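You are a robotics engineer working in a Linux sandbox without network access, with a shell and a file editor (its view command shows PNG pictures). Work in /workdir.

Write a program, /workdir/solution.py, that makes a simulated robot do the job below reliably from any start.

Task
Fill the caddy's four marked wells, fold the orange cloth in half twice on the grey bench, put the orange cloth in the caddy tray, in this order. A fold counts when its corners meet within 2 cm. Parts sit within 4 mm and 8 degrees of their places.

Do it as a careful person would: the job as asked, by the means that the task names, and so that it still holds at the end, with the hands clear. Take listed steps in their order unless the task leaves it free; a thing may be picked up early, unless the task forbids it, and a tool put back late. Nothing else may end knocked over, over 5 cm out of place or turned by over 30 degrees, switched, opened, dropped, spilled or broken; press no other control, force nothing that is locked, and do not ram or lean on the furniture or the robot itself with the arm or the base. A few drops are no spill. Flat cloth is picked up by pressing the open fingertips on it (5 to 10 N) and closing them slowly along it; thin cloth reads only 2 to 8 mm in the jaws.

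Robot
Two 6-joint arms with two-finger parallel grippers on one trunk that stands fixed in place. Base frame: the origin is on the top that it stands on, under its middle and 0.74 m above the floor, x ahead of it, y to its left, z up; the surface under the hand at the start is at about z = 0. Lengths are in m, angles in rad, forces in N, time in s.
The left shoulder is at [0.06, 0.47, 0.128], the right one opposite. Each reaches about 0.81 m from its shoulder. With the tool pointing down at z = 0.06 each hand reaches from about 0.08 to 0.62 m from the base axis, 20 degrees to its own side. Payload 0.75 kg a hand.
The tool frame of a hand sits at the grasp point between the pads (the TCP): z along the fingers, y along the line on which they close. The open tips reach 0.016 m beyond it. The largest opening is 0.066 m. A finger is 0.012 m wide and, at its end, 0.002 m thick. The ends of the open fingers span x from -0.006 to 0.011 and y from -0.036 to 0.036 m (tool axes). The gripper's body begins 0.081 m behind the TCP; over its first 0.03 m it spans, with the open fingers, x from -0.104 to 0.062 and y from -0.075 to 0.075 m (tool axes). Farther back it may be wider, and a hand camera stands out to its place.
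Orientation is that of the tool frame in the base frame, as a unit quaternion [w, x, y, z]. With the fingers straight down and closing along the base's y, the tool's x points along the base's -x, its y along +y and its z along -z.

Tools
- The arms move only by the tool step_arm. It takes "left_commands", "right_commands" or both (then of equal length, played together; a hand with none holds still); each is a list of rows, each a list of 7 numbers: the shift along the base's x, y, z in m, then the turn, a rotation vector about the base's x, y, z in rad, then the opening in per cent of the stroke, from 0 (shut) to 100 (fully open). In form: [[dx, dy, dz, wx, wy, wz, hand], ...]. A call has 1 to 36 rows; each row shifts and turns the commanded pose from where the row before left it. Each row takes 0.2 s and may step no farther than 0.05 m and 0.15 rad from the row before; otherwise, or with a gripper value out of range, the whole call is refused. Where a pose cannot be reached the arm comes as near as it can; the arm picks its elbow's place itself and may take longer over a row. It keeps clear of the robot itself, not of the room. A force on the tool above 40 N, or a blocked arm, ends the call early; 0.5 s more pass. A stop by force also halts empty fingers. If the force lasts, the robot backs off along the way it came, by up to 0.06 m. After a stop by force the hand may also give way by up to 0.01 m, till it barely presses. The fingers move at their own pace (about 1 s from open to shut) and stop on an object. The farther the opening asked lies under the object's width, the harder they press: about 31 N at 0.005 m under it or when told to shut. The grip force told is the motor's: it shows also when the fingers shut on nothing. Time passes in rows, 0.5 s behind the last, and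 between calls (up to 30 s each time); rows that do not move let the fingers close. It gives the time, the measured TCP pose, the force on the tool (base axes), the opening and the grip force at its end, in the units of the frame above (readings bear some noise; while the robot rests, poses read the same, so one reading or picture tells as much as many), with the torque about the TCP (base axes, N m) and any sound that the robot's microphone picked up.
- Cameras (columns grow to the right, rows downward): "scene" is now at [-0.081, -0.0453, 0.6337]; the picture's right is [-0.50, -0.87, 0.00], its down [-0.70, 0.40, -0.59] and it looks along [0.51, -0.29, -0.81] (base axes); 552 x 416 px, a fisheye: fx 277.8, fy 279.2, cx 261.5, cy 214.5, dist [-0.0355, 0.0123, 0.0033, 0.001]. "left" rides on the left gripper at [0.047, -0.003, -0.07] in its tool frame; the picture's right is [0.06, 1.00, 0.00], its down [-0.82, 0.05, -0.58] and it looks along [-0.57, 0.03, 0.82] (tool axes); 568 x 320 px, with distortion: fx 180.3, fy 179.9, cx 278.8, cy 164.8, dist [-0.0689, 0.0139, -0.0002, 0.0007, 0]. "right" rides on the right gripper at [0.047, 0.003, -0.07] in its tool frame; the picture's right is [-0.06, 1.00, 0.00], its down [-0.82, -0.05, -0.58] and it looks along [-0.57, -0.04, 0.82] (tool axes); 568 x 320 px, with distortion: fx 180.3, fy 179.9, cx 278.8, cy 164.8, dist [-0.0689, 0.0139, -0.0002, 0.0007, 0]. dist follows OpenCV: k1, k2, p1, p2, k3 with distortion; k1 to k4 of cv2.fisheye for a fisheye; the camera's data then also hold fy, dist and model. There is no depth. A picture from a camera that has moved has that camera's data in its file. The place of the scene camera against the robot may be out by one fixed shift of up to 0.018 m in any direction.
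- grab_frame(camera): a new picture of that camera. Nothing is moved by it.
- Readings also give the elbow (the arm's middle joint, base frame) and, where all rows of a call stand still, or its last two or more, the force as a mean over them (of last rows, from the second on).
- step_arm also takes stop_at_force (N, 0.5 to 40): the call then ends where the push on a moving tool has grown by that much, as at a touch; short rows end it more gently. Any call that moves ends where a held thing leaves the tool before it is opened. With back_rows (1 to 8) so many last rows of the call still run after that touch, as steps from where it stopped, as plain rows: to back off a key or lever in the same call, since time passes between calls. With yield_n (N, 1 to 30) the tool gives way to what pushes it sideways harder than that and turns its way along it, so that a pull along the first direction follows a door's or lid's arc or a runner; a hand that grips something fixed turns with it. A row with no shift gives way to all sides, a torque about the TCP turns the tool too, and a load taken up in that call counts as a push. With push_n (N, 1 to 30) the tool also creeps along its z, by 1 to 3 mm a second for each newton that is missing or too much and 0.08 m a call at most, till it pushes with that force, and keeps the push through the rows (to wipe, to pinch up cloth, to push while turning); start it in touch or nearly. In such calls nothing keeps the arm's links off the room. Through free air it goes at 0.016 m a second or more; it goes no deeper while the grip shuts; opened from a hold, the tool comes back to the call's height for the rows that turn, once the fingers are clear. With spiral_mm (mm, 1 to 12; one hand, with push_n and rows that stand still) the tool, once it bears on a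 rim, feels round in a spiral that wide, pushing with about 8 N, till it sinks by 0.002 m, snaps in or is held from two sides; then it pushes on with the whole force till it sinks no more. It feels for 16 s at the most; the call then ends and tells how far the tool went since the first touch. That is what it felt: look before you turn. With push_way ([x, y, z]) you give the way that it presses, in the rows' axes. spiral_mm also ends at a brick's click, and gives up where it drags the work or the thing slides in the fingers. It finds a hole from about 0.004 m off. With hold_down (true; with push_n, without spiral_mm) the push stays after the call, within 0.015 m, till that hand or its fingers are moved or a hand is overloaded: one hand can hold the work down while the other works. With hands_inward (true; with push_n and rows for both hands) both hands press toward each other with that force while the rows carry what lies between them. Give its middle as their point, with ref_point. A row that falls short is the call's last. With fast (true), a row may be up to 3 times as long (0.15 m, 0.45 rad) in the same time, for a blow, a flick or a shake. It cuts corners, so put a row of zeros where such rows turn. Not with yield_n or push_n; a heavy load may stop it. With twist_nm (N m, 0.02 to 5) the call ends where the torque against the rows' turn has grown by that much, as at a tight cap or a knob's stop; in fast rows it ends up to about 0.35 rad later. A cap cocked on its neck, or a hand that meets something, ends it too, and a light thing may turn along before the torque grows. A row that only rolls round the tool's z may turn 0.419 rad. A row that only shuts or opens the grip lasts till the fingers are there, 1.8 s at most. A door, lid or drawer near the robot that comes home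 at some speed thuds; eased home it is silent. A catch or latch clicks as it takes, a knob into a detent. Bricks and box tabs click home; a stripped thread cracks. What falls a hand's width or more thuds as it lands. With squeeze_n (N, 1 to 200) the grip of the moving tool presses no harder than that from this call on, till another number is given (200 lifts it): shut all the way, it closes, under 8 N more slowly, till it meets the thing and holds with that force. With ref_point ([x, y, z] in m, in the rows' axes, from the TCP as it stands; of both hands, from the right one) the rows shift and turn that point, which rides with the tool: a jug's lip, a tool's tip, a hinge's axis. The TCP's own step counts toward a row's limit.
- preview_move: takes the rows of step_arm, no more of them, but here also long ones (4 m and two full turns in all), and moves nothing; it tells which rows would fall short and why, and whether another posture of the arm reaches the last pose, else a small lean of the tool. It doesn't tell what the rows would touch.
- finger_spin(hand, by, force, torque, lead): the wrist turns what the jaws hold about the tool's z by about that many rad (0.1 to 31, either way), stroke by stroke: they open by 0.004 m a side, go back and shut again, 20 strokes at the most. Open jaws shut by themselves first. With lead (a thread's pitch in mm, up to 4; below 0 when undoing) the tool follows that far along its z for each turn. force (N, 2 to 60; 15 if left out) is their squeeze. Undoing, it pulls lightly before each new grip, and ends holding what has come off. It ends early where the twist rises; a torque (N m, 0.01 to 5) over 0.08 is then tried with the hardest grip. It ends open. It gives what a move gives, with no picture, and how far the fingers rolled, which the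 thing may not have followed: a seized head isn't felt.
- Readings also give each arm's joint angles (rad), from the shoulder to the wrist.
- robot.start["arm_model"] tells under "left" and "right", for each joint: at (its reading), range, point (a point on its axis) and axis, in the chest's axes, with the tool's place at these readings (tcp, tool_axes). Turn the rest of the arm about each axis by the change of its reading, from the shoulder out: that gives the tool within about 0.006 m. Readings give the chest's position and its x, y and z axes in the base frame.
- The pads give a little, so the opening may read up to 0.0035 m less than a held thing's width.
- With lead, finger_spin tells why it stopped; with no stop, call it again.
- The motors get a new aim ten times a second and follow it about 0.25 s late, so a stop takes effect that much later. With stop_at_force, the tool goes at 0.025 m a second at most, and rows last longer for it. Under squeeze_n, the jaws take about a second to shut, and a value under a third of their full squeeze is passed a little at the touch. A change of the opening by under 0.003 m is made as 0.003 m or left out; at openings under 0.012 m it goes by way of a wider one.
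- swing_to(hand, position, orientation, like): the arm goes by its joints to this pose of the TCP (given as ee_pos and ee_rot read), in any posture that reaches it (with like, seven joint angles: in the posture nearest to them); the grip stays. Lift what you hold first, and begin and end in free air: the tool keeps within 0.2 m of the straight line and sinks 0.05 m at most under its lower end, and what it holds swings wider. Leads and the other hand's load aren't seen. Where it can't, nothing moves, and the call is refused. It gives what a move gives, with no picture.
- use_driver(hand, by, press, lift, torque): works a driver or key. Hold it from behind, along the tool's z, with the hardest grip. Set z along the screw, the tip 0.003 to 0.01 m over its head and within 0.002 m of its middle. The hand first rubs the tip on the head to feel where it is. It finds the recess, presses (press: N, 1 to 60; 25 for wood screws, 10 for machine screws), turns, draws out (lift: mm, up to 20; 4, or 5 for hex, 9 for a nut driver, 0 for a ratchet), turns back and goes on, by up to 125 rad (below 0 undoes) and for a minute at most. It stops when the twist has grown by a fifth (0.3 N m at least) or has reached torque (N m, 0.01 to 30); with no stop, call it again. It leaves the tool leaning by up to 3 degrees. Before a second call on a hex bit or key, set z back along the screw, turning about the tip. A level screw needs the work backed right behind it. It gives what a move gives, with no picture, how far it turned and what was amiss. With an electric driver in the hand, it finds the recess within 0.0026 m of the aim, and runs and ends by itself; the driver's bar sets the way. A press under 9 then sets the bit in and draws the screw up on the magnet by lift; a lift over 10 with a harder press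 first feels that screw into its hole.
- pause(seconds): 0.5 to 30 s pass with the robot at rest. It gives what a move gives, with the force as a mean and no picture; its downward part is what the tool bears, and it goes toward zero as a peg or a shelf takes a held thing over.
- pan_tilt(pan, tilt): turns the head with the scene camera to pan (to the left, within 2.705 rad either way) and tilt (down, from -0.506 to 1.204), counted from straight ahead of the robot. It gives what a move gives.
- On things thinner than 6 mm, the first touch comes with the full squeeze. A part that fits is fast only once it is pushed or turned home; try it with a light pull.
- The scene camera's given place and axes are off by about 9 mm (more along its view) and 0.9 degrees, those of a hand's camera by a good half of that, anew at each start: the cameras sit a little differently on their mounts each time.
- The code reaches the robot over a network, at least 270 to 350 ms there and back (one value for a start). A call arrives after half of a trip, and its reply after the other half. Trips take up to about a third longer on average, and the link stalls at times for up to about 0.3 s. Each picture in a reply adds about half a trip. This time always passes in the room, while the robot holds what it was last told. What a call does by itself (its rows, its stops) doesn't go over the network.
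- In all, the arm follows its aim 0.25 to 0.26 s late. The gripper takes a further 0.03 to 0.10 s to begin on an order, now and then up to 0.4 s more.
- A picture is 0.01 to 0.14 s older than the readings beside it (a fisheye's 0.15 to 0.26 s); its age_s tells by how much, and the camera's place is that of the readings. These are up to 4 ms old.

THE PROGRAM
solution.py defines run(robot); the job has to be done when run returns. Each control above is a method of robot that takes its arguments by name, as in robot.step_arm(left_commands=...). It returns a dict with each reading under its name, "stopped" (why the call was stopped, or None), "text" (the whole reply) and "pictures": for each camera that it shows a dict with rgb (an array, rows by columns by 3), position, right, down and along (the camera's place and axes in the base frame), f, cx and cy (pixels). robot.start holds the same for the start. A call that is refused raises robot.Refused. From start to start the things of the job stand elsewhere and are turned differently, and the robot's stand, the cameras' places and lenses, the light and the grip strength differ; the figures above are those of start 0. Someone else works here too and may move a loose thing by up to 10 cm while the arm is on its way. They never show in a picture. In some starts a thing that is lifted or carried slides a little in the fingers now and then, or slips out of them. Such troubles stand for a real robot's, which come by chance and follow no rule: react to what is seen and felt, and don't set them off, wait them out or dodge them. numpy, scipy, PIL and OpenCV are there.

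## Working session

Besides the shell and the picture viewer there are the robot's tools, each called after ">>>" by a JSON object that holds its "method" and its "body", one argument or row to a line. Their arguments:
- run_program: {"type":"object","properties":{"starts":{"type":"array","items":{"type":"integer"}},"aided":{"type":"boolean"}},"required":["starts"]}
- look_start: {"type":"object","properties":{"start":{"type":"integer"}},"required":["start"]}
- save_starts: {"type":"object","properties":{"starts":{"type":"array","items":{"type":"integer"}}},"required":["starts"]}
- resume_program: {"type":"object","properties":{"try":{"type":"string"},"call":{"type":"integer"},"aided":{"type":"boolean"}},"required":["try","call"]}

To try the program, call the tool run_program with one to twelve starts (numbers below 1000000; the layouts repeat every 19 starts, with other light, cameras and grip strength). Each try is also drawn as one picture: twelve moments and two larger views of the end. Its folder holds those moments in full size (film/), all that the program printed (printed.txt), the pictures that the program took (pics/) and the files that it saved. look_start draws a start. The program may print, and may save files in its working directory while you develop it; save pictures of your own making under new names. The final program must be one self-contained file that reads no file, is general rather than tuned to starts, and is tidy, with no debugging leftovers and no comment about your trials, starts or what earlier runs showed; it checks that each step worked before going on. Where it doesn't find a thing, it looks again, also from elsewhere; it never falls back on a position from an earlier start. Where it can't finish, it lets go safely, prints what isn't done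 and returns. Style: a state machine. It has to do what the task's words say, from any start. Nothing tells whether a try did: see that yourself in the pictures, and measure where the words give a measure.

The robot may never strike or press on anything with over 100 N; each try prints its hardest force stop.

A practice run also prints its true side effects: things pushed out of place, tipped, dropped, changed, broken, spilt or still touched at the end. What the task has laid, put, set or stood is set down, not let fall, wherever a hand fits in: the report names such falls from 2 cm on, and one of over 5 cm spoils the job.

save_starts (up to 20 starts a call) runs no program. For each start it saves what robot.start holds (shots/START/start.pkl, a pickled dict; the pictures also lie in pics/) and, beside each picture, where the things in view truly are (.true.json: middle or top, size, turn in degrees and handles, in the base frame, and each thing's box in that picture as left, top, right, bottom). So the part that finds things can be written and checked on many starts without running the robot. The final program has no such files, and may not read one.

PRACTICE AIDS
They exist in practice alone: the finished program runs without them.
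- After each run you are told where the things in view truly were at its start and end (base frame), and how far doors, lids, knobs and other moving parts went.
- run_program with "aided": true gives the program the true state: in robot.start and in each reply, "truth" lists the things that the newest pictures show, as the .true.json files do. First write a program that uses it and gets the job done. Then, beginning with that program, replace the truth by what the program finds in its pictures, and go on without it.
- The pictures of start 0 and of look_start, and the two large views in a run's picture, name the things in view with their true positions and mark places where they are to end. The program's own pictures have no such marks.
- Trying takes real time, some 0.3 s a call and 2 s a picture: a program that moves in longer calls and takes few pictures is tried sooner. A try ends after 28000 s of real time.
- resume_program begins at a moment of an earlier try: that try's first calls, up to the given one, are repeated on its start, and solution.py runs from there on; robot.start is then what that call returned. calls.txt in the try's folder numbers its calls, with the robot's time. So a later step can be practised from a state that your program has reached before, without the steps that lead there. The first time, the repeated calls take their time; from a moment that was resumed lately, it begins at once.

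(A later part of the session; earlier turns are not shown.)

```bash
cd /workdir; cat dev/p1_base.py dev/p3_arms.py
```

```text
"""Fill the caddy's wells, fold the cloth twice and lay it in the caddy's tray."""
from collections import Counter, namedtuple
from itertools import permutations, product

import cv2
import numpy as np
from scipy.ndimage import gaussian_filter1d, maximum_filter1d
from scipy.spatial.transform import Rotation

# ---------------------------------------------------------------- geometry

UP = np.array([0.0, 0.0, 1.0])
HANDS = ("left", "right")
SHOULDER = {"left": np.array([0.06, 0.47, 0.128]), "right": np.array([0.06, -0.47, 0.128])}
UPPER_ARM, FOREARM, WRIST_TO_TCP = 0.3059, 0.3, 0.2
SLACK = np.array([0.015, 0.045, 0.03, 0.012, 0.018, 0.016])     # more than friction lets each joint trail by
STROKE = 0.066
TIP = np.array([0.003, 0.0, 0.016])         # middle of the fingertips, tool axes
WALL_X, TALL = 0.72, 0.5
POLE = np.array([[0.0, 0.0, 0.045, TALL]])  # the head's pole as an obstacle: x, y, radius, top


def first(pair):
    return pair[0]


def unit(v):
    return v / (np.linalg.norm(v, axis=-1, keepdims=True) + 1e-12)


def wrap(angle):
    return (angle + np.pi) % (2 * np.pi) - np.pi


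def level(v, z=0.0):
    """The same place on the bench, at height z."""
    return np.array([v[0], v[1], z])


def way(angle):
    return np.array([np.cos(angle), np.sin(angle), 0.0])


def bearing(v):
    return np.arctan2(v[1], v[0])


def turn(rotvec):
    return Rotation.from_rotvec(rotvec).as_matrix()


def turn_between(start, end):
    return Rotation.from_matrix(end @ start.T).as_rotvec()


def tool_axes(yaw, lean=0.0, toward=None):
    """Fingers down, the camera facing along yaw, then the fingers leant toward a bearing."""
    toward = yaw if toward is None else toward
    return turn(lean * way(toward - np.pi / 2)) @ turn(yaw * UP) @ np.diag([-1.0, 1.0, -1.0])


def other_hand(hand):
    return HANDS[1 - HANDS.index(hand)]


def outward(hand, point):
    return bearing(point - SHOULDER[hand])


def reachable(hand, point, axes, span=0.585):
    """Whether the arm holds this pose elbow-up, clear of its joint limits and of a straight wrist."""
    wrist = point - WRIST_TO_TCP * axes[:, 2] - SHOULDER[hand]
    reach = np.linalg.norm(wrist)
    if not 0.17 < reach < span:
        return False
    slope = np.arctan2(np.hypot(wrist[0], wrist[1]), wrist[2])
    fore = slope + np.arccos((FOREARM ** 2 + reach ** 2 - UPPER_ARM ** 2) / (2 * FOREARM * reach))
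    m = (turn(bearing(wrist) * UP) @ turn([0, fore, 0])).T @ axes
    roll, pitch, spin = np.arctan2(m[1, 2], m[0, 2]), np.arccos(m[2, 2]), np.arctan2(m[2, 1], -m[2, 0])
    return abs(bearing(wrist)) < 2.2 and abs(roll) < 1.5 and 0.25 < pitch < 2.1 and abs(spin) < 2.85


def within_reach(hand, point, axes):
    """The pose, with the fingers leant outward as far as the arm needs to get to the point."""
    out = point - SHOULDER[hand]
    for _ in range(30):
        if np.linalg.norm(out - WRIST_TO_TCP * axes[:, 2]) > 0.592:
            axes = turn(0.04 * np.cross(axes[:, 2], unit(out))) @ axes
    return point, axes


# ---------------------------------------------------------------- pictures

# hue range in degrees, least saturation, range of brightness (the bench has 1)
COLOURS = {
    "teal": (178, 201, 0.25, 0.0, 1.2),
    "blue": (203, 222, 0.30, 0.3, 1.6),
    "green": (115, 155, 0.30, 0.25, 1.4),
    "red": (-10, 13, 0.35, 0.3, 1.5),
    "brown": (12, 40, 0.22, 0.15, 0.66),
    "orange": (16, 38, 0.30, 0.15, 2.0),
}


class View:
    """One picture with its camera model; the colours are balanced so that the bench is white."""

    def __init__(self, shot):
        self.origin = np.array(shot["position"], float)
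        self.axes = np.array([shot["right"], shot["down"], shot["along"]], float)
        self.focal = np.array([shot["f"], shot["fy"]])
        self.centre = np.array([shot["cx"], shot["cy"]])
        self.dist = np.array(shot["dist"], float)
        self.fisheye = shot["model"] == "fisheye"
        rgb = np.asarray(shot["rgb"], np.float32)
        self.height, self.width = rgb.shape[:2]
        some = rgb[::3, ::3].reshape(-1, 3)
        top = some.max(1)
        grey = some[(top > 90) & (top < 250) & (some.min(1) > 0.68 * top)]
        self.rgb = rgb / (np.median(grey, 0) if len(grey) > 50 else np.float32(170))
        self.hue, self.sat, self.val = cv2.split(
            cv2.cvtColor(cv2.GaussianBlur(self.rgb, (0, 0), 0.8), cv2.COLOR_RGB2HSV))
        self.free = np.ones((self.height, self.width), bool)        # pixels that nothing known covers

    def mask(self, colour, strict=1.0):
        if colour == "white":
            return (self.sat < 0.2) & (self.val > 0.55)
        if colour == "black":
            return (self.sat < 0.3) & (self.val < 0.5)
        low, high, sat, dark, bright = COLOURS[colour]
        tinted = ((self.hue - low) % 360 < high - low) & (self.sat > strict * sat)
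        return tinted & (self.val > dark) & (self.val < bright)

    def project(self, points):
        local = (np.asarray(points) - self.origin) @ self.axes.T
        xy = local[..., :2] / np.maximum(local[..., 2:], 1e-3)
        r2 = (xy ** 2).sum(-1, keepdims=True)
        k = self.dist
        if self.fisheye:
            r = np.sqrt(r2) + 1e-9
            t = np.arctan(r)
            xy = xy * t * np.polyval([*k[::-1], 1.0], t * t) / r
        else:
            r2 = np.minimum(r2, 6.0)
            skew = 2 * xy * (xy @ k[[3, 2]])[..., None] + r2 * k[[3, 2]]
            xy = xy * (1 + r2 * (k[0] + r2 * (k[1] + r2 * k[4]))) + skew
        return xy * self.focal + self.centre

    def rays(self, pixels):
        pixels = np.asarray(pixels, float).reshape(-1, 1, 2)
        matrix = np.diag([*self.focal, 1.0])
        matrix[:2, 2] = self.centre
        undo = cv2.fisheye.undistortPoints if self.fisheye else cv2.undistortPoints
        xy = undo(pixels, matrix, self.dist).reshape(-1, 2)
        return unit(np.c_[xy, np.ones(len(xy))] @ self.axes)

    def on_plane(self, pixels, z=0.0):
        rays = self.rays(pixels)
        return self.origin + rays * ((z - self.origin[2]) / np.minimum(rays[:, 2:], -0.05))

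    def inside(self, pixels, margin=2):
        return ((pixels >= margin) & (pixels < np.array([self.width, self.height]) - 1 - margin)).all(-1)

    def sample(self, image, pixels):
        """Values of an image at a two-dimensional array of pixel positions; 0 beyond the picture."""
        pixels = np.asarray(pixels, np.float32)
        return cv2.remap(image.astype(np.float32), pixels[..., 0], pixels[..., 1], cv2.INTER_LINEAR)

    def holds(self, mask, pixels):
        return self.sample(mask, pixels[None])[0] > 0.5

    def snap(self, signal, pixels, normals, reach):
        """Moves each pixel along its normal to where the signal falls most steeply; also gives that fall."""
        steps = np.arange(-reach - 1.0, reach + 1.25, 0.5)
        along = normals[:, ::-1] * [1, -1]
        lines = pixels[:, None] + steps[:, None] * normals[:, None]
        profile = sum(self.sample(signal, lines + side * along[:, None]) for side in (-1, 0, 1)) / 3
        fall = profile[:, :-3] - profile[:, 3:]
        fall = np.linalg.norm(fall, axis=-1) if fall.ndim == 3 else fall
        middle = steps[:-3] + 0.75
        best = (fall * (1 - 0.4 * (middle / reach) ** 2))[:, 1:-1].argmax(1) + 1
        before, peak, after = (fall[np.arange(len(best)), best + i] for i in (-1, 0, 1))
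        shift = np.clip(0.5 * (after - before) / np.maximum(2 * peak - before - after, 1e-6), -1, 1)
        return pixels + (middle[best] + 0.5 * shift)[:, None] * normals, peak

    def normals(self, points, tangents, away):
        """Picture normals of edges through points, on the side to which away points."""
        pixels = self.project(points)
        normals = unit(self.project(points + 1e-3 * tangents) - pixels)[:, ::-1] * [1, -1]
        side = ((self.project(points + 1e-3 * away) - pixels) * normals).sum(1, keepdims=True)
        return pixels, normals * np.where(side < 0, -1, 1)


class Plan:
    """A square grid over a level plane, onto which pictures are laid out as seen from above."""

    def __init__(self, middle, half, cell, z=0.0):
        self.cell, self.size = cell, 2 * int(half / cell) + 1
        self.corner = np.array(middle[:2]) - cell * (self.size // 2)
        grid = np.stack(np.meshgrid(*[np.arange(self.size)] * 2), -1)
        self.points = np.dstack([self.place(grid), np.full(grid.shape[:2], z)])

    def place(self, cells):
        return self.corner + np.asarray(cells) * self.cell

    def cells(self, points):
        return (np.asarray(points)[..., :2] - self.corner) / self.cell

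    def lay(self, view, image):
        return view.sample(image, view.project(self.points))

    def fill(self, polygon):
        image = np.zeros((self.size, self.size), np.uint8)
        return cv2.fillPoly(image, [np.int32(np.round(16 * self.cells(polygon)))], 1, shift=4)


def hull(points):
    return cv2.convexHull(np.float32(points)[:, :2].copy())[:, 0].astype(float)


def ring(count, start=0.0, end=2 * np.pi):
    angles = start + (np.arange(count) + 0.5) * (end - start) / count
    return np.c_[np.cos(angles), np.sin(angles), np.zeros(count)]


# ---------------------------------------------------------------- the robot

class Setback(Exception):
    """A step did not go as planned."""


class Arms:
    """Moves the soft arms to absolute poses, closing the loop on their readings, and takes pictures."""

    def __init__(self, robot):
        self.robot, self.reply = robot, robot.start
        self.pose, self.opening, self.mount, self.offsets = {}, {}, {}, {}
        self.take(robot.start)
        self.aim = dict(self.pose)
        for hand in HANDS:
            tcp, axes = self.pose[hand]
            view = View(robot.start["pictures"][hand])
            self.opening[hand] = STROKE if self.gap(hand) > 0.05 else 0.0
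            self.mount[hand] = ((view.origin - tcp) @ axes, view.axes @ axes)
            self.offsets[hand] = [finger_offset(view, tcp, axes, self.gap(hand))]

    def take(self, reply):
        self.reply = reply
        for hand in HANDS:
            w, x, y, z = reply[hand + "_ee_rot"]
            self.pose[hand] = (np.array(reply[hand + "_ee_pos"], float), Rotation.from_quat([x, y, z, w]).as_matrix())

    def gap(self, hand):
        return self.reply[hand + "_finger_gap"]

    def squeeze(self, hand):
        return self.reply[hand + "_finger_force"]

    def point(self, hand, local):
        tcp, axes = self.pose[hand]
        return tcp + axes @ local

    def play(self, rows, **options):
        """Plays rows of (shift, turn, opening in m); a stop that was not asked for is a setback."""
        for begin in range(0, len(next(iter(rows.values()))), 36):
            commands = {hand + "_commands": [[*map(float, row[:6]), float(np.clip(100 * row[6] / STROKE, 0, 100))]
                                             for row in rows[hand][begin:begin + 36]] for hand in rows}
            self.take(self.robot.step_arm(**commands, **options))
            if self.reply["stopped"]:
                log("STOP", self.reply["stopped"])  #D
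                self.aim.update({hand: self.pose[hand] for hand in rows})
                if "stop_at_force" in options:
                    return
                raise Setback(self.reply["stopped"])

    def move(self, paths, step=0.04, trust=0.5, rest=0, **options):
        """Runs each hand through its list of poses. The share trust of the present lag is taken to last."""
        rows = {hand: [] for hand in paths}
        for hand in paths:
            (aim, axes), (tcp, read) = self.aim[hand], self.pose[hand]
            self.aim[hand] = (aim + trust * (tcp - aim), turn(trust * turn_between(axes, read)) @ axes)
        for goals in zip(*paths.values()):
            goals = [within_reach(hand, *goal) for hand, goal in zip(paths, goals)]
            legs = {hand: np.r_[goal - self.aim[hand][0], turn_between(self.aim[hand][1], axes)]
                    for hand, (goal, axes) in zip(paths, goals)}
            count = 1 + int(max(max(np.linalg.norm(leg[:3]) / step, np.linalg.norm(leg[3:]) / 0.14)
                                for leg in legs.values()))
            for hand, goal in zip(paths, goals):
                rows[hand] += [np.r_[legs[hand] / count, self.opening[hand]]] * count
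                self.aim[hand] = goal
        for hand in paths:
            rows[hand] += [np.r_[np.zeros(6), self.opening[hand]]] * rest
        self.play(rows, **options)
        for hand in paths: log("   move", hand, self.aim[hand][0], "lag", (1000 * (self.pose[hand][0] - self.aim[hand][0])).round(1), np.degrees(turn_between(self.aim[hand][1], self.pose[hand][1])).round(1), "F", self.reply[hand + "_wrist_force"], self.gap(hand), self.squeeze(hand))  #D
        if any(np.linalg.norm(self.aim[hand][0] - self.pose[hand][0]) > 0.05 for hand in paths):
            log(self.reply["text"])  #D
            self.aim.update({hand: self.pose[hand] for hand in paths})
            raise Setback("the arm fell short of its aim")

    def shift(self, shifts, step=0.04, **options):
        """Shifts the command of each hand by so much, whatever its lag."""
        self.move({hand: [(self.aim[hand][0] + by, self.aim[hand][1])] for hand, by in shifts.items()},
                  step=step, trust=0.0, **options)

    def jacobian(self, hand):
        """The shift and turn of the tool (rows) for a turn of each joint (columns)."""
        (tcp, axes), elbow = self.pose[hand], np.array(self.reply[hand + "_elbow"])
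        wrist = tcp - WRIST_TO_TCP * axes[:, 2]
        fore, across = unit(wrist - elbow), way(outward(hand, wrist) + np.pi / 2)
        joints = ((UP, SHOULDER[hand]), (across, SHOULDER[hand]), (across, elbow),
                  (fore, wrist), (unit(np.cross(fore, axes[:, 2])), wrist), (axes[:, 2], wrist))
        return np.array([np.r_[np.cross(axis, tcp - point), axis] for axis, point in joints]).T

    def run_up(self, hand, by):
        """Poses to the command shifted by so much, with each joint arriving the way it turns when the tool sinks."""
        jacobian, (aim, axes) = self.jacobian(hand), self.aim[hand]
        sides = np.sign(np.linalg.lstsq(jacobian, np.r_[-UP, 0, 0, 0], rcond=None)[0] + [0.2, 9, 0, 0.1, 0, 0.1])
        back = -jacobian @ (sides * SLACK)
        return [(aim + by + back[:3], turn(back[3:]) @ axes)] * 2 + [(aim + by, axes)]

    def settle(self, goals, local, tolerance, tries=3, run_up=False):
        """Nudges the hands until the point local (tool axes) of each reads at its goal.

        A run-up takes the play out of the joints, so that the hand can go on straight down from there."""
        for attempt in range(tries):
            misses = {hand: goal - self.point(hand, local) for hand, goal in goals.items()}
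            log("   settle", [(1000 * m).round(1) for m in misses.values()])  #D
            if all(np.linalg.norm(miss / tolerance) < 1 for miss in misses.values()) and (attempt or not run_up):
                return
            misses = {hand: miss * min(1, 0.02 / np.linalg.norm(miss)) for hand, miss in misses.items()}
            if run_up:
                self.move({hand: self.run_up(hand, miss) for hand, miss in misses.items()}, 0.014, 0.0)
            else:
                self.shift(misses, 0.008)

    def grip(self, openings, rows=1):
        """Changes the openings over so many rows."""
        self.work_jaws({hand: np.linspace(self.opening[hand], goal, rows + 1)[1:] for hand, goal in openings.items()})

    def work_jaws(self, ramps, **options):
        """Takes the jaws of each hand through a series of openings."""
        self.opening.update({hand: ramp[-1] for hand, ramp in ramps.items()})
        self.play({hand: [np.r_[np.zeros(6), opening] for opening in (*ramp, ramp[-1])]
                   for hand, ramp in ramps.items()}, **options)
        for hand in ramps: log("   grip", hand, self.gap(hand), self.squeeze(hand), self.pose[hand][0], self.reply[hand + "_wrist_force"])  #D

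    def touch(self, hands, force):
        """Lets the hands sink until they press down with that force."""
        for _ in range(12):
            before = {hand: self.pose[hand][0][2] for hand in hands}
            self.press({hand: [self.opening[hand]] * 3 for hand in hands}, force)
            if all(before[hand] - self.pose[hand][0][2] < 0.003 for hand in hands):
                return
        raise Setback("the hand found nothing to rest on")

    def press(self, ramps, force):
        """Works the jaws while the hands keep pressing down."""
        try:
            self.work_jaws(ramps, push_n=force, push_way=[0, 0, -1])
        finally:
            for hand in ramps:
                self.aim[hand] = (self.pose[hand][0] - (0 if self.reply["stopped"] else 0.008) * UP, self.aim[hand][1])

    def look(self, camera):
        """A picture; that of a hand has its mounting error taken out and the fingers marked."""
        view = View(self.robot.grab_frame(camera=camera)["pictures"][camera])
        if camera in HANDS:
            place, facing = self.mount[camera]
            axes = Rotation.from_matrix(view.axes.T @ facing).as_matrix()
            tcp, offsets = view.origin - axes @ place, self.offsets[camera]
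            self.pose[camera] = (tcp, axes)
            if len(offsets) < 3 and self.gap(camera) > STROKE - 0.001:
                offsets.append(finger_offset(view, tcp, axes, self.gap(camera)))
                log("offsets", offsets)  #D
            view.origin = view.origin - axes @ max(offsets, key=lambda offset: offset[1])[0]
            view.free = ~finger_cover(view, tcp, axes, self.gap(camera))
        return view

    def head(self, pan, tilt):
        self.take(self.robot.pan_tilt(pan=pan, tilt=tilt))


# ---------------------------------------------------------------- room for the hands

def hand_points(gap):
    """Points on the outside of a gripper with its camera (tool axes)."""
    sections = [(0.016, -0.002, 0.008, 0.002), (0.002, -0.008, 0.013, 0.007), (-0.012, -0.012, 0.016, 0.011),
                (-0.026, -0.016, 0.019, 0.016), (-0.04, -0.02, 0.023, 0.021), (-0.053, -0.024, 0.03, 0.034),
                (-0.07, -0.024, 0.03, 0.04)]
    fingers = [[x, side * (gap / 2 + y), z] for z, back, front, thick in sections
               for x in (back, front) for y in (0, thick) for side in (-1, 1)]
    body = [[x, y, -0.085] for x in np.linspace(-0.104, 0.062, 8) for y in np.linspace(-0.075, 0.075, 7)
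            if x > -0.05 or abs(y) < 0.03]
    camera = [[x, y, z] for x, z in ((0.035, -0.06), (0.05, -0.062), (0.066, -0.08)) for y in (-0.022, 0, 0.022)]
    return np.array(fingers + body + camera)


def clearance(points, obstacles):
    """Least distance of points from the bench's back wall and from obstacles, rows of (x, y, radius, top)."""
    beside = np.linalg.norm(points[:, None, :2] - obstacles[:, :2], axis=2) - obstacles[:, 2]
    above = points[:, 2:] - obstacles[:, 3]
    apart = np.where((beside > 0) & (above > 0), np.hypot(beside, above), np.maximum(beside, above))
    return min(apart.min(), WALL_X - points[:, 0].max())


def apart(left, right, margin=0.035):
    """Whether the two grippers keep clear of each other in these poses."""
    a, b = (tcp + hand_points(STROKE) @ axes.T for tcp, axes in (left, right))
    return np.linalg.norm(a[:, None] - b, axis=2).min() > margin


def spin_of(hand, pose):
    """How far the hand is turned from having its camera on the shoulder's side."""
    return wrap(bearing(np.cross(pose[1][:, 1], UP)) - outward(hand, pose[0]))


def route(hand, start, goal, points, obstacles, margin=0.025):
    """Poses up, across and down that keep points (tool axes) clear of the obstacles and the wrist within its roll."""
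    stops = [start, goal]
    if abs(spin_of(hand, start) - spin_of(hand, goal)) > 2.2:
        middle = (start[0] + goal[0]) / 2
        stops.insert(1, (middle, tool_axes(outward(hand, middle), 0.3)))
    sweep = np.vstack([a[0] + t * (b[0] - a[0]) + points @ (turn(t * turn_between(a[1], b[1])) @ a[1]).T
                       for a, b in zip(stops, stops[1:]) for t in np.linspace(0, 1, 14)])
    lift = max(0.0, margin - sweep[:, 2].min())
    for obstacle in obstacles[obstacles[:, 3] < TALL]:
        near = np.linalg.norm(sweep[:, :2] - obstacle[:2], axis=1) < obstacle[2] + margin
        lift = max(lift, obstacle[3] + margin - sweep[near, 2].min(initial=1.0))
    return [(point + lift * UP, axes) for point, axes in stops] + [goal]
```

```bash
cd /workdir; cat dev/p5_cloth.py dev/p9_fold.py dev/p7_dbg.py
```

```text
# ---------------------------------------------------------------- the cloth

SIDE = 0.275                # length of the cloth's edges
INSET = 0.021               # a corner is pinched this far in along its diagonal
JAWS = 0.06                 # opening at which a pinch begins

Corner = namedtuple("Corner", "score tip inward")
Pinch = namedtuple("Pinch", "cost corner axes")


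def fit_line(points):
    """The middle of the points, their direction from the first to the last, and how far they stray from it."""
    middle = points.mean(0)
    _, spread, axes = np.linalg.svd(points - middle, full_matrices=False)
    return middle, axes[0] * np.sign(axes[0] @ (points[-1] - points[0])), spread[1] / np.sqrt(len(points))


def crossing(a, along_a, b, along_b):
    return a + along_a * np.cross(b - a, along_b)[2] / (np.cross(along_a, along_b)[2] + 1e-12)


class Outline:
    """The cloth's outline on the bench as one picture shows it, counter-clockwise in even steps."""

    STEP = 0.002

    def __init__(self, view, middle, half, cell):
        self.plan = plan = Plan(middle, half, cell, 0.002)
        orange = np.uint8(plan.lay(view, view.mask("orange", 1.2) & view.free) > 0.5)
        contours = cv2.findContours(orange, cv2.RETR_EXTERNAL, cv2.CHAIN_APPROX_NONE)[0]
        contour = max(contours, key=cv2.contourArea, default=np.zeros((1, 1, 2), np.int32))
        self.area = cv2.contourArea(contour) * cell ** 2
        if self.area < 3e-4:
            raise Setback("the cloth is not in sight")
        points = gaussian_filter1d(plan.place(contour[::-1, 0]), 1.0, axis=0, mode="wrap")
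        length = np.r_[0, np.cumsum(np.linalg.norm(np.diff(points, axis=0), axis=1))]
        steps = np.arange(0, length[-1], self.STEP)
        self.points = np.c_[np.interp(steps, length, points[:, 0]), np.interp(steps, length, points[:, 1]), 0 * steps]
        clear = cv2.erode(np.uint8(view.free), np.ones((7, 7), np.uint8), borderValue=0)
        self.seen = view.holds(clear, view.project(self.points)) & (np.abs(self.points - middle)[:, :2].max(1) < half - 3 * cell)
        self.middle = level(plan.place(np.argwhere(plan.fill(self.points))[:, ::-1].mean(0)))
        self.view = view  #D

    def arm(self, index, side, length):
        """The outline that leads off a point to one side, as far as it is seen."""
        indices = (index + side * np.arange(2, int(length / self.STEP))) % len(self.points)
        return self.points[indices[np.cumprod(self.seen[indices]) > 0]]

    def corners(self, length=0.045):
        """The outline's tips, best first; the score is near 1 for a sharp right angle between straight edges."""
        ahead, behind = (unit(np.roll(self.points, shift, axis=0) - self.points) for shift in (-7, 7))
        bend = np.arctan2(np.cross(-behind, ahead)[:, 2], (-behind * ahead).sum(1))
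        corners = []
        for index in np.flatnonzero((bend > 0.6) & (bend == maximum_filter1d(bend, 13, mode="wrap")) & self.seen):
            arms = [self.arm(index, side, length) for side in (1, -1)]
            if min(map(len, arms)) < 6:
                continue
            (a, along_a, stray_a), (b, along_b, stray_b) = map(fit_line, arms)
            tip, angle = crossing(a, along_a, b, along_b), np.arccos(np.clip(along_a @ along_b, -1, 1))
            blunt = np.linalg.norm(tip - self.points[index])
            flaws = np.array([(angle - 1.53) / 0.3, stray_a / 0.002, stray_b / 0.002, blunt / 0.007])
            corners.append(Corner(1 / (1 + flaws @ flaws), tip if blunt < 0.006 else self.points[index], unit(along_a + along_b)))
        return sorted(corners, key=first, reverse=True)


def pinch_at(corner, axes):
    """The TCP that has the fingertips on the bench at a corner."""
    return corner.tip + INSET * corner.inward - axes @ TIP


def pinches(hand, corner, obstacles):
    """The ways to pinch a corner, cheapest first; both fingertips always meet the bench together."""
    near = np.vstack([obstacles[np.linalg.norm(obstacles[:, :2] - corner.tip[:2], axis=1) < 0.2], POLE])
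    options = []
    for flip in (np.pi, 0.0):
        for skew in (0.0, 0.4, -0.4, 0.8, -0.8):
            for lean in (0.0, 0.2, -0.2, 0.4, -0.4, 0.6):
                axes = tool_axes(bearing(corner.inward) + flip + skew, lean)
                tcp = pinch_at(corner, axes)
                if reachable(hand, tcp, axes, 0.575) and reachable(hand, tcp + 0.03 * UP, axes):
                    room = clearance(tcp + hand_points(STROKE) @ axes.T, near)
                    cost = 2 * skew ** 2 + 3 * lean ** 2 + 0.3 * spin_of(hand, (tcp, axes)) ** 2
                    if room > 0.003:
                        options.append(Pinch(cost + max(0.0, 0.02 - room) ** 2 / 1e-4, corner, axes))
    return sorted(options, key=first)

class Job(Wells):

    def __init__(self, robot):
        super().__init__(robot)
        self.style = int(abs(self.arms.mount["left"][0][0]) * 1e4 + robot.start["pictures"]["left"]["f"] * 10) % 2  #D
        self.tilts = {hand: [] for hand in HANDS}

    def see_cloth(self):
        """Parks the hands and takes the cloth's outline from the scene camera."""
        self.park()
        self.arms.head(0.25, 1.05)
        view = self.arms.look("scene")
        view.free = ~np.any([part.cover(view, pose, 0.01) for part, pose in self.parts.items()], 0)
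        outline = Outline(view, np.array([0.36, 0.12, 0.0]), 0.36, 0.002)
        show(outline, outline.corners(), name="s")  #D
        return outline

    def find_lane(self):
        """The y of the strip of bench that has most room."""
        obstacles = self.obstacles()
        beside = obstacles[(obstacles[:, 0] > 0.12) & (obstacles[:, 0] < 0.56)]
        ys = np.arange(0.0, 0.22, 0.005)
        room = (np.abs(beside[:, 1] - ys[:, None]) - beside[:, 2]).min(1)
        log("lane", ys[room.argmax()], room.max())  #D
        return ys[room.argmax()]

    def see_corner(self, hand, corner, reach):
        """The corner as a hand's camera shows it, within reach of where it was expected."""
        outline = Outline(self.arms.look(hand), corner.tip, 0.11, 0.001)
        found = [c for c in outline.corners(0.035)
                 if np.linalg.norm(c.tip - corner.tip) < reach and c.inward @ corner.inward > 0.7]
        show(outline, found, [corner.tip], "h")  #D
        if not found:
            raise Setback("the cloth's corner is not where it was")
        return max(found, key=lambda c: c.score - np.linalg.norm(c.tip - corner.tip) / reach)

    def sight(self, plans):
        """Looks at each hand's corner from two heights. How the corner seems to shift tells how the hand truly leans."""
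        arms, paths = self.arms, {}
        for hand, plan in plans.items():
            arms.opening[hand] = STROKE
            goal = (pinch_at(plan.corner, plan.axes) + 0.1 * plan.axes[:, 2] / plan.axes[2, 2], plan.axes)
            poses = route(hand, arms.pose[hand], goal, hand_points(STROKE), self.obstacles())
            paths[hand] = poses + poses[-1:] * (4 - len(poses))
        arms.move(paths, 0.045)
        far = {hand: (self.see_corner(hand, plan.corner, 0.05), arms.pose[hand][0][2]) for hand, plan in plans.items()}
        axes = {hand: turn(np.cross(plan.corner.inward, far[hand][0].inward)) @ plan.axes for hand, plan in plans.items()}
        arms.move({hand: [(pinch_at(far[hand][0], axes[hand]) + 0.025 * UP, axes[hand])] for hand in plans}, 0.025, 1.0)
        for hand, (before, height) in far.items():
            corner = self.see_corner(hand, before, 0.02)
            slope = (before.tip - corner.tip) / (height - arms.pose[hand][0][2])
            heading = turn(outward(hand, corner.tip) * UP)
            if min(before.score, corner.score) > 0.4 and np.linalg.norm(slope) < 0.15:
                self.tilts[hand].append((axes[hand][:, 1] @ heading, slope @ axes[hand][:, 1]))
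            tilt = self.tilt(hand, axes[hand][:, 1] @ heading) * axes[hand][:, 1]
            log("corner", hand, round(before.score, 2), round(corner.score, 2), corner.tip, "off", (1000 * (corner.tip - plans[hand].corner.tip)).round(), "vis %.1f used %.1f" % (np.degrees(slope @ axes[hand][:, 1]), np.degrees(tilt @ axes[hand][:, 1])))  #D
            plans[hand] = Pinch(plans[hand].cost, corner._replace(tip=corner.tip - 0.025 * tilt), turn(np.cross(tilt, UP)) @ axes[hand])

    def tilt(self, hand, across):
        """By how much a hand truly leans against a level direction (its arm's axes); later sightings count more."""
        rows = np.array([np.r_[way[:2], slope] for way, slope in self.tilts[hand]]).reshape(-1, 3)
        rows = np.vstack([rows * 0.7 ** np.arange(len(rows))[::-1, None], 0.15 * np.eye(2, 3)])
        return np.linalg.lstsq(rows[:, :2], rows[:, 2], rcond=None)[0] @ across[:2]

    def pinch(self, plans):
        """Sweeps a corner up between the fingertips of each of the hands; tells whether all of them hold it."""
        arms = self.arms
        self.sight(plans)
        goals = {hand: pinch_at(plan.corner, plan.axes) + 0.007 * UP for hand, plan in plans.items()}
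        arms.opening.update({hand: JAWS for hand in plans})
        arms.move({hand: [(goals[hand], plans[hand].axes)] for hand in plans}, 0.01, 1.0)
        arms.settle(goals, np.zeros(3), np.array([0.003, 0.003, 0.006]))
        arms.touch(plans, 7)
        for hand in plans: log("touch", hand, (1000 * (arms.pose[hand][0] - pinch_at(*plans[hand][1:]))).round(1))  #D
        for ramp in ((*np.linspace(JAWS, 0.012, 8)[1:], 0.0), (0.0,), (0.0,)):
            try:
                arms.press({hand: ramp for hand in plans}, 7)
                break
            except Setback:
                pass
        arms.shift({hand: 0.045 * UP for hand in plans}, 0.015)
        for hand in plans: log("PINCH", hand, arms.gap(hand), arms.squeeze(hand), round(plans[hand].cost, 1))  #D
        return all(map(self.has_cloth, plans))

    def has_cloth(self, hand):
        return self.arms.gap(hand) > 0.0006 and self.arms.squeeze(hand) > 2.5

    def let_go(self, hands):
        self.arms.grip({hand: 0.035 for hand in hands}, 3)
        self.arms.shift({hand: 0.08 * UP for hand in hands}, 0.03)

    def survey_cloth(self):
        self.outline = self.see_cloth()
        if not self.tries["cloth"]:
            gaps = np.linalg.norm(self.clutter[:, None, :2] - self.outline.points[:, :2], axis=2).min(1)
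            self.clutter = self.clutter[(gaps > 0.035) & (np.linalg.norm(self.clutter[:, :2] - self.outline.middle[:2], axis=1) > 0.08)]
            self.lane = self.find_lane()
        self.tries["cloth"] += 1
        log("AREA", round(self.outline.area / SIDE ** 2, 2))  #D
        if self.tries["cloth"] > 4 or self.outline.area > 0.97 * SIDE ** 2 and self.tries["spread"]:
            return None
        self.plans = self.plan_spread()
        return self.spread_cloth if self.plans else self.drag_corner

    def plan_spread(self):
        """Pinches for two corners that seem to share an edge, or None."""
        best, corners, obstacles = (12.0, None), [c for c in self.outline.corners() if c.score > 0.35], self.obstacles()
        for left, right in permutations(corners, 2):
            edge, span = unit(left.tip - right.tip), np.linalg.norm(left.tip - right.tip)
            sides = np.cross(edge, [left.inward, right.inward])[:, 2]
            slants = np.arccos([-edge @ left.inward, edge @ right.inward])
            doubt = ((slants - 0.75) ** 2).sum() / 0.1 + ((span - SIDE) / (0.02 if span > SIDE else 0.04)) ** 2
            if sides.prod() > 0 and doubt < 8 and edge[1] > -0.1:
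                for a, b in product(pinches("left", left, obstacles)[:6], pinches("right", right, obstacles)[:6]):
                    cost = doubt + a.cost + b.cost + 5 * (2 - left.score - right.score) + (1 - edge[1]) ** 2
                    if cost < best[0] and apart((pinch_at(left, a.axes), a.axes), (pinch_at(right, b.axes), b.axes)):
                        best = (cost, {"left": a, "right": b})
        log("spread cost", best[0])  #D
        return best[1]

    def drag_corner(self):
        """Drags a corner along the bench to an end of the lane, which draws the cloth open."""
        arms, hand, middle, options = self.arms, "left", self.outline.middle, []
        for corner, x in product(self.outline.corners(), (0.13, 0.64)):
            goal = np.array([x, self.lane, 0.0])
            gain = np.linalg.norm(goal - middle) - np.linalg.norm(corner.tip - middle)
            out = unit(corner.tip - middle) @ unit(goal - middle)
            for plan in pinches(hand, corner, self.obstacles())[:1]:
                options.append((plan.cost - 8 * corner.score - 20 * gain + (1 - out) ** 2 * 2, plan, goal))
        _, plan, goal = min(options, key=first)
        plans, pull = {hand: plan}, unit(goal - middle)
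        twist = wrap(bearing(-pull) - bearing(plan.corner.inward))
        log("DRAG", self.style, plan.corner.tip, goal)  #D
        if self.style:
            if self.pinch(plans):
                tcp, axes = arms.pose[hand]
                spin = spin_of(hand, (goal, axes))
                axes = turn((np.clip(spin + twist, -2.2, 2.2) - spin) * UP) @ axes
                arms.move({hand: [(goal + 0.035 * UP, axes), (goal + 0.01 * pull + 0.024 * UP, axes)]}, 0.02)
        else:
            self.sight(plans)
            spot, axes = pinch_at(*plans[hand][1:]), plans[hand].axes
            arms.move({hand: [(spot + 0.04 * UP, axes)]}, 0.02, 1.0)
            arms.grip({hand: 0.004})
            arms.move({hand: [(spot + 0.007 * UP, axes)]}, 0.015, 1.0)
            arms.touch([hand], 5)
            end = within_reach(hand, level(goal, arms.aim[hand][0][2]), axes)
            arms.move({hand: [end]}, 0.012, 0.0, push_n=5, push_way=[0, 0, -1])
            arms.aim[hand] = arms.pose[hand]
            arms.shift({hand: 0.03 * UP})
        self.let_go([hand])
        return self.survey_cloth

    def spread_cloth(self):
        """Hangs the cloth from two corners and lays it down with a drag."""
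        arms, plans = self.arms, self.plans
        self.tries["spread"] += 1
        if self.pinch(plans):
            tips = {hand: plan.corner.tip for hand, plan in plans.items()}
            edge = unit(tips["left"] - tips["right"])
            body = np.sign(np.cross(plans["left"].corner.inward, edge)[2])       # 1 where the cloth lies beyond the edge
            half = SIDE / 2 - 0.71 * INSET - 0.004

            def station(x, y, z, edge):
                poses = {}
                for hand, side in zip(HANDS, (1, -1)):
                    inward = body * np.cross(edge, UP) - side * edge
                    twist = wrap(bearing(inward) - bearing(plans[hand].corner.inward))
                    poses[hand] = (np.array([x, y, z]) + side * half * edge, turn(twist * UP) @ plans[hand].axes)
                return poses

            start, across = (tips["left"] + tips["right"]) / 2, np.array([0.0, 1.0, 0.0])
            over = start + 0.35 * (self.outline.middle - start)
            end = 0.32 - body * half
            stations = [station(*over[:2], 0.12, edge), station(0.32, self.lane, 0.3, across), station(end + body * 0.31, self.lane, 0.31, across)]
            arms.move({hand: [poses[hand] for poses in stations] for hand in HANDS}, 0.025, rest=3)
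            snap(arms.look("scene"), "v"); log("HANG", body, [(arms.gap(h), arms.squeeze(h)) for h in HANDS])  #D
            stations = [station(end + body * back, self.lane, z, across) for back, z in ((0.29, 0.255), (0.08, 0.055), (0.0, 0.026))]
            arms.move({hand: [poses[hand] for poses in stations] for hand in HANDS}, 0.02)
        self.let_go(HANDS)
        return self.survey_cloth

    def free_cloth(self):
        self.let_go(HANDS)
        return self.survey_cloth

    def run(self):
        state = self.survey
        while state and self.tries["setback"] < 12:
            log("== STATE", state.__name__, self.arms.reply["t"], self.move and self.move.part.name)  #D
            try:
                state = state()
            except Setback as setback:
                log("SETBACK", setback)  #D
                self.tries["setback"] += 1
                state = self.free_cloth if self.tries["cloth"] else self.recover


def run(robot):
    robot = Spy(robot)  #D
    Job(robot).run()
import time, pickle  #D
np.set_printoptions(precision=4, suppress=True, linewidth=220)  #D
DBG = dict(n=0, file=None, truth=None, count=0)  #D
def log(*a):  #D
    DBG["file"] = DBG["file"] or open("log.txt", "w")  #D
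    print(f"#{DBG['n']}", *a, file=DBG["file"], flush=True)  #D
def draw(view, pixels, save=False, colour=(0, 255, 255), k=2):  #D
    if not hasattr(view, "im"): view.im = cv2.resize(np.uint8(np.clip(view.rgb * 170, 0, 255))[..., ::-1].copy(), None, fx=k, fy=k, interpolation=cv2.INTER_CUBIC)  #D
    for p in np.clip(pixels, -999, 999): cv2.circle(view.im, (int((p[0] + .5) * k), int((p[1] + .5) * k)), 1, colour, -1)  #D
    cv2.imwrite(f"d{DBG['n']:04d}.jpg", view.im)  #D
def keep(name, image): cv2.imwrite(f"{name}{DBG['n']:04d}.jpg", image)  #D
class Spy:  #D
    def __init__(s, robot): s.r, s.start, s.Refused, s.f = robot, robot.start, robot.Refused, open("data.pkl", "wb"); DBG["truth"] = robot.start.get("truth"); s.fix()  #D
    def fix(s):  #D
        if "left" not in (s.start.get("pictures") or {}) or "right" not in s.start["pictures"] or "left_ee_pos" not in s.start:  #D
            s.start = dict(s.pause(seconds=0.5)); s.start["pictures"] = {h: s.grab_frame(camera=h)["pictures"][h] for h in HANDS}  #D
    def __getattr__(s, name):  #D
        def call(**k):  #D
            r = getattr(s.r, name)(**k); DBG["n"] += 1  #D
            if r.get("truth"): DBG["truth"] = r["truth"]  #D
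            q = {a: v for a, v in r.items() if a != "pictures"}; q["pictures"] = {c: {a: v for a, v in p.items() if a != "rgb"} for c, p in (r.get("pictures") or {}).items()}  #D
            pickle.dump(dict(n=DBG["n"], name=name, k=k, r=q), s.f); s.f.flush()  #D
            return r  #D
        return call  #D
def truth(name="orange cloth"): return next((t for t in DBG["truth"] or [] if t["name"] == name), None)  #D
def show(outline, corners=(), marks=(), name="c"):  #D
    plan = outline.plan; k = 420 / plan.size; im = cv2.resize(np.uint8(np.clip(plan.lay(outline.view, outline.view.rgb) * 170, 0, 255))[..., ::-1].transpose(1, 0, 2)[::-1, ::-1].copy(), None, fx=k, fy=k, interpolation=cv2.INTER_CUBIC)  #D
    px = lambda p: tuple(int(v) for v in (plan.size - 0.5 - plan.cells(p)[::-1]) * k)  #D
    for i, c in enumerate(corners):  #D
        cv2.line(im, px(c.tip), px(c.tip - 0.015 * c.inward), (255, 0, 0), 1); cv2.putText(im, f"{c.score:.2f}"[1:], px(c.tip - 0.02 * c.inward), 0, 0.4, (255, 0, 0), 1)  #D
    for m in marks: cv2.circle(im, px(m), 4, (0, 0, 255), 1)  #D
    t = truth()  #D
    if t:  #D
        for i, c in enumerate(t["own_corners"]): cv2.putText(im, str(i), tuple(np.add(px(np.array(c)), (-4, 4))), 0, 0.4, (0, 110, 0), 1)  #D
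        log("TRUTH", t["lies_open"], np.array(t["own_corners"]).ravel())  #D
    keep(name, im)  #D
def snap(view, name): keep(name, cv2.cvtColor(np.uint8(np.clip(view.rgb * 170, 0, 255)), cv2.COLOR_RGB2BGR))  #D
```

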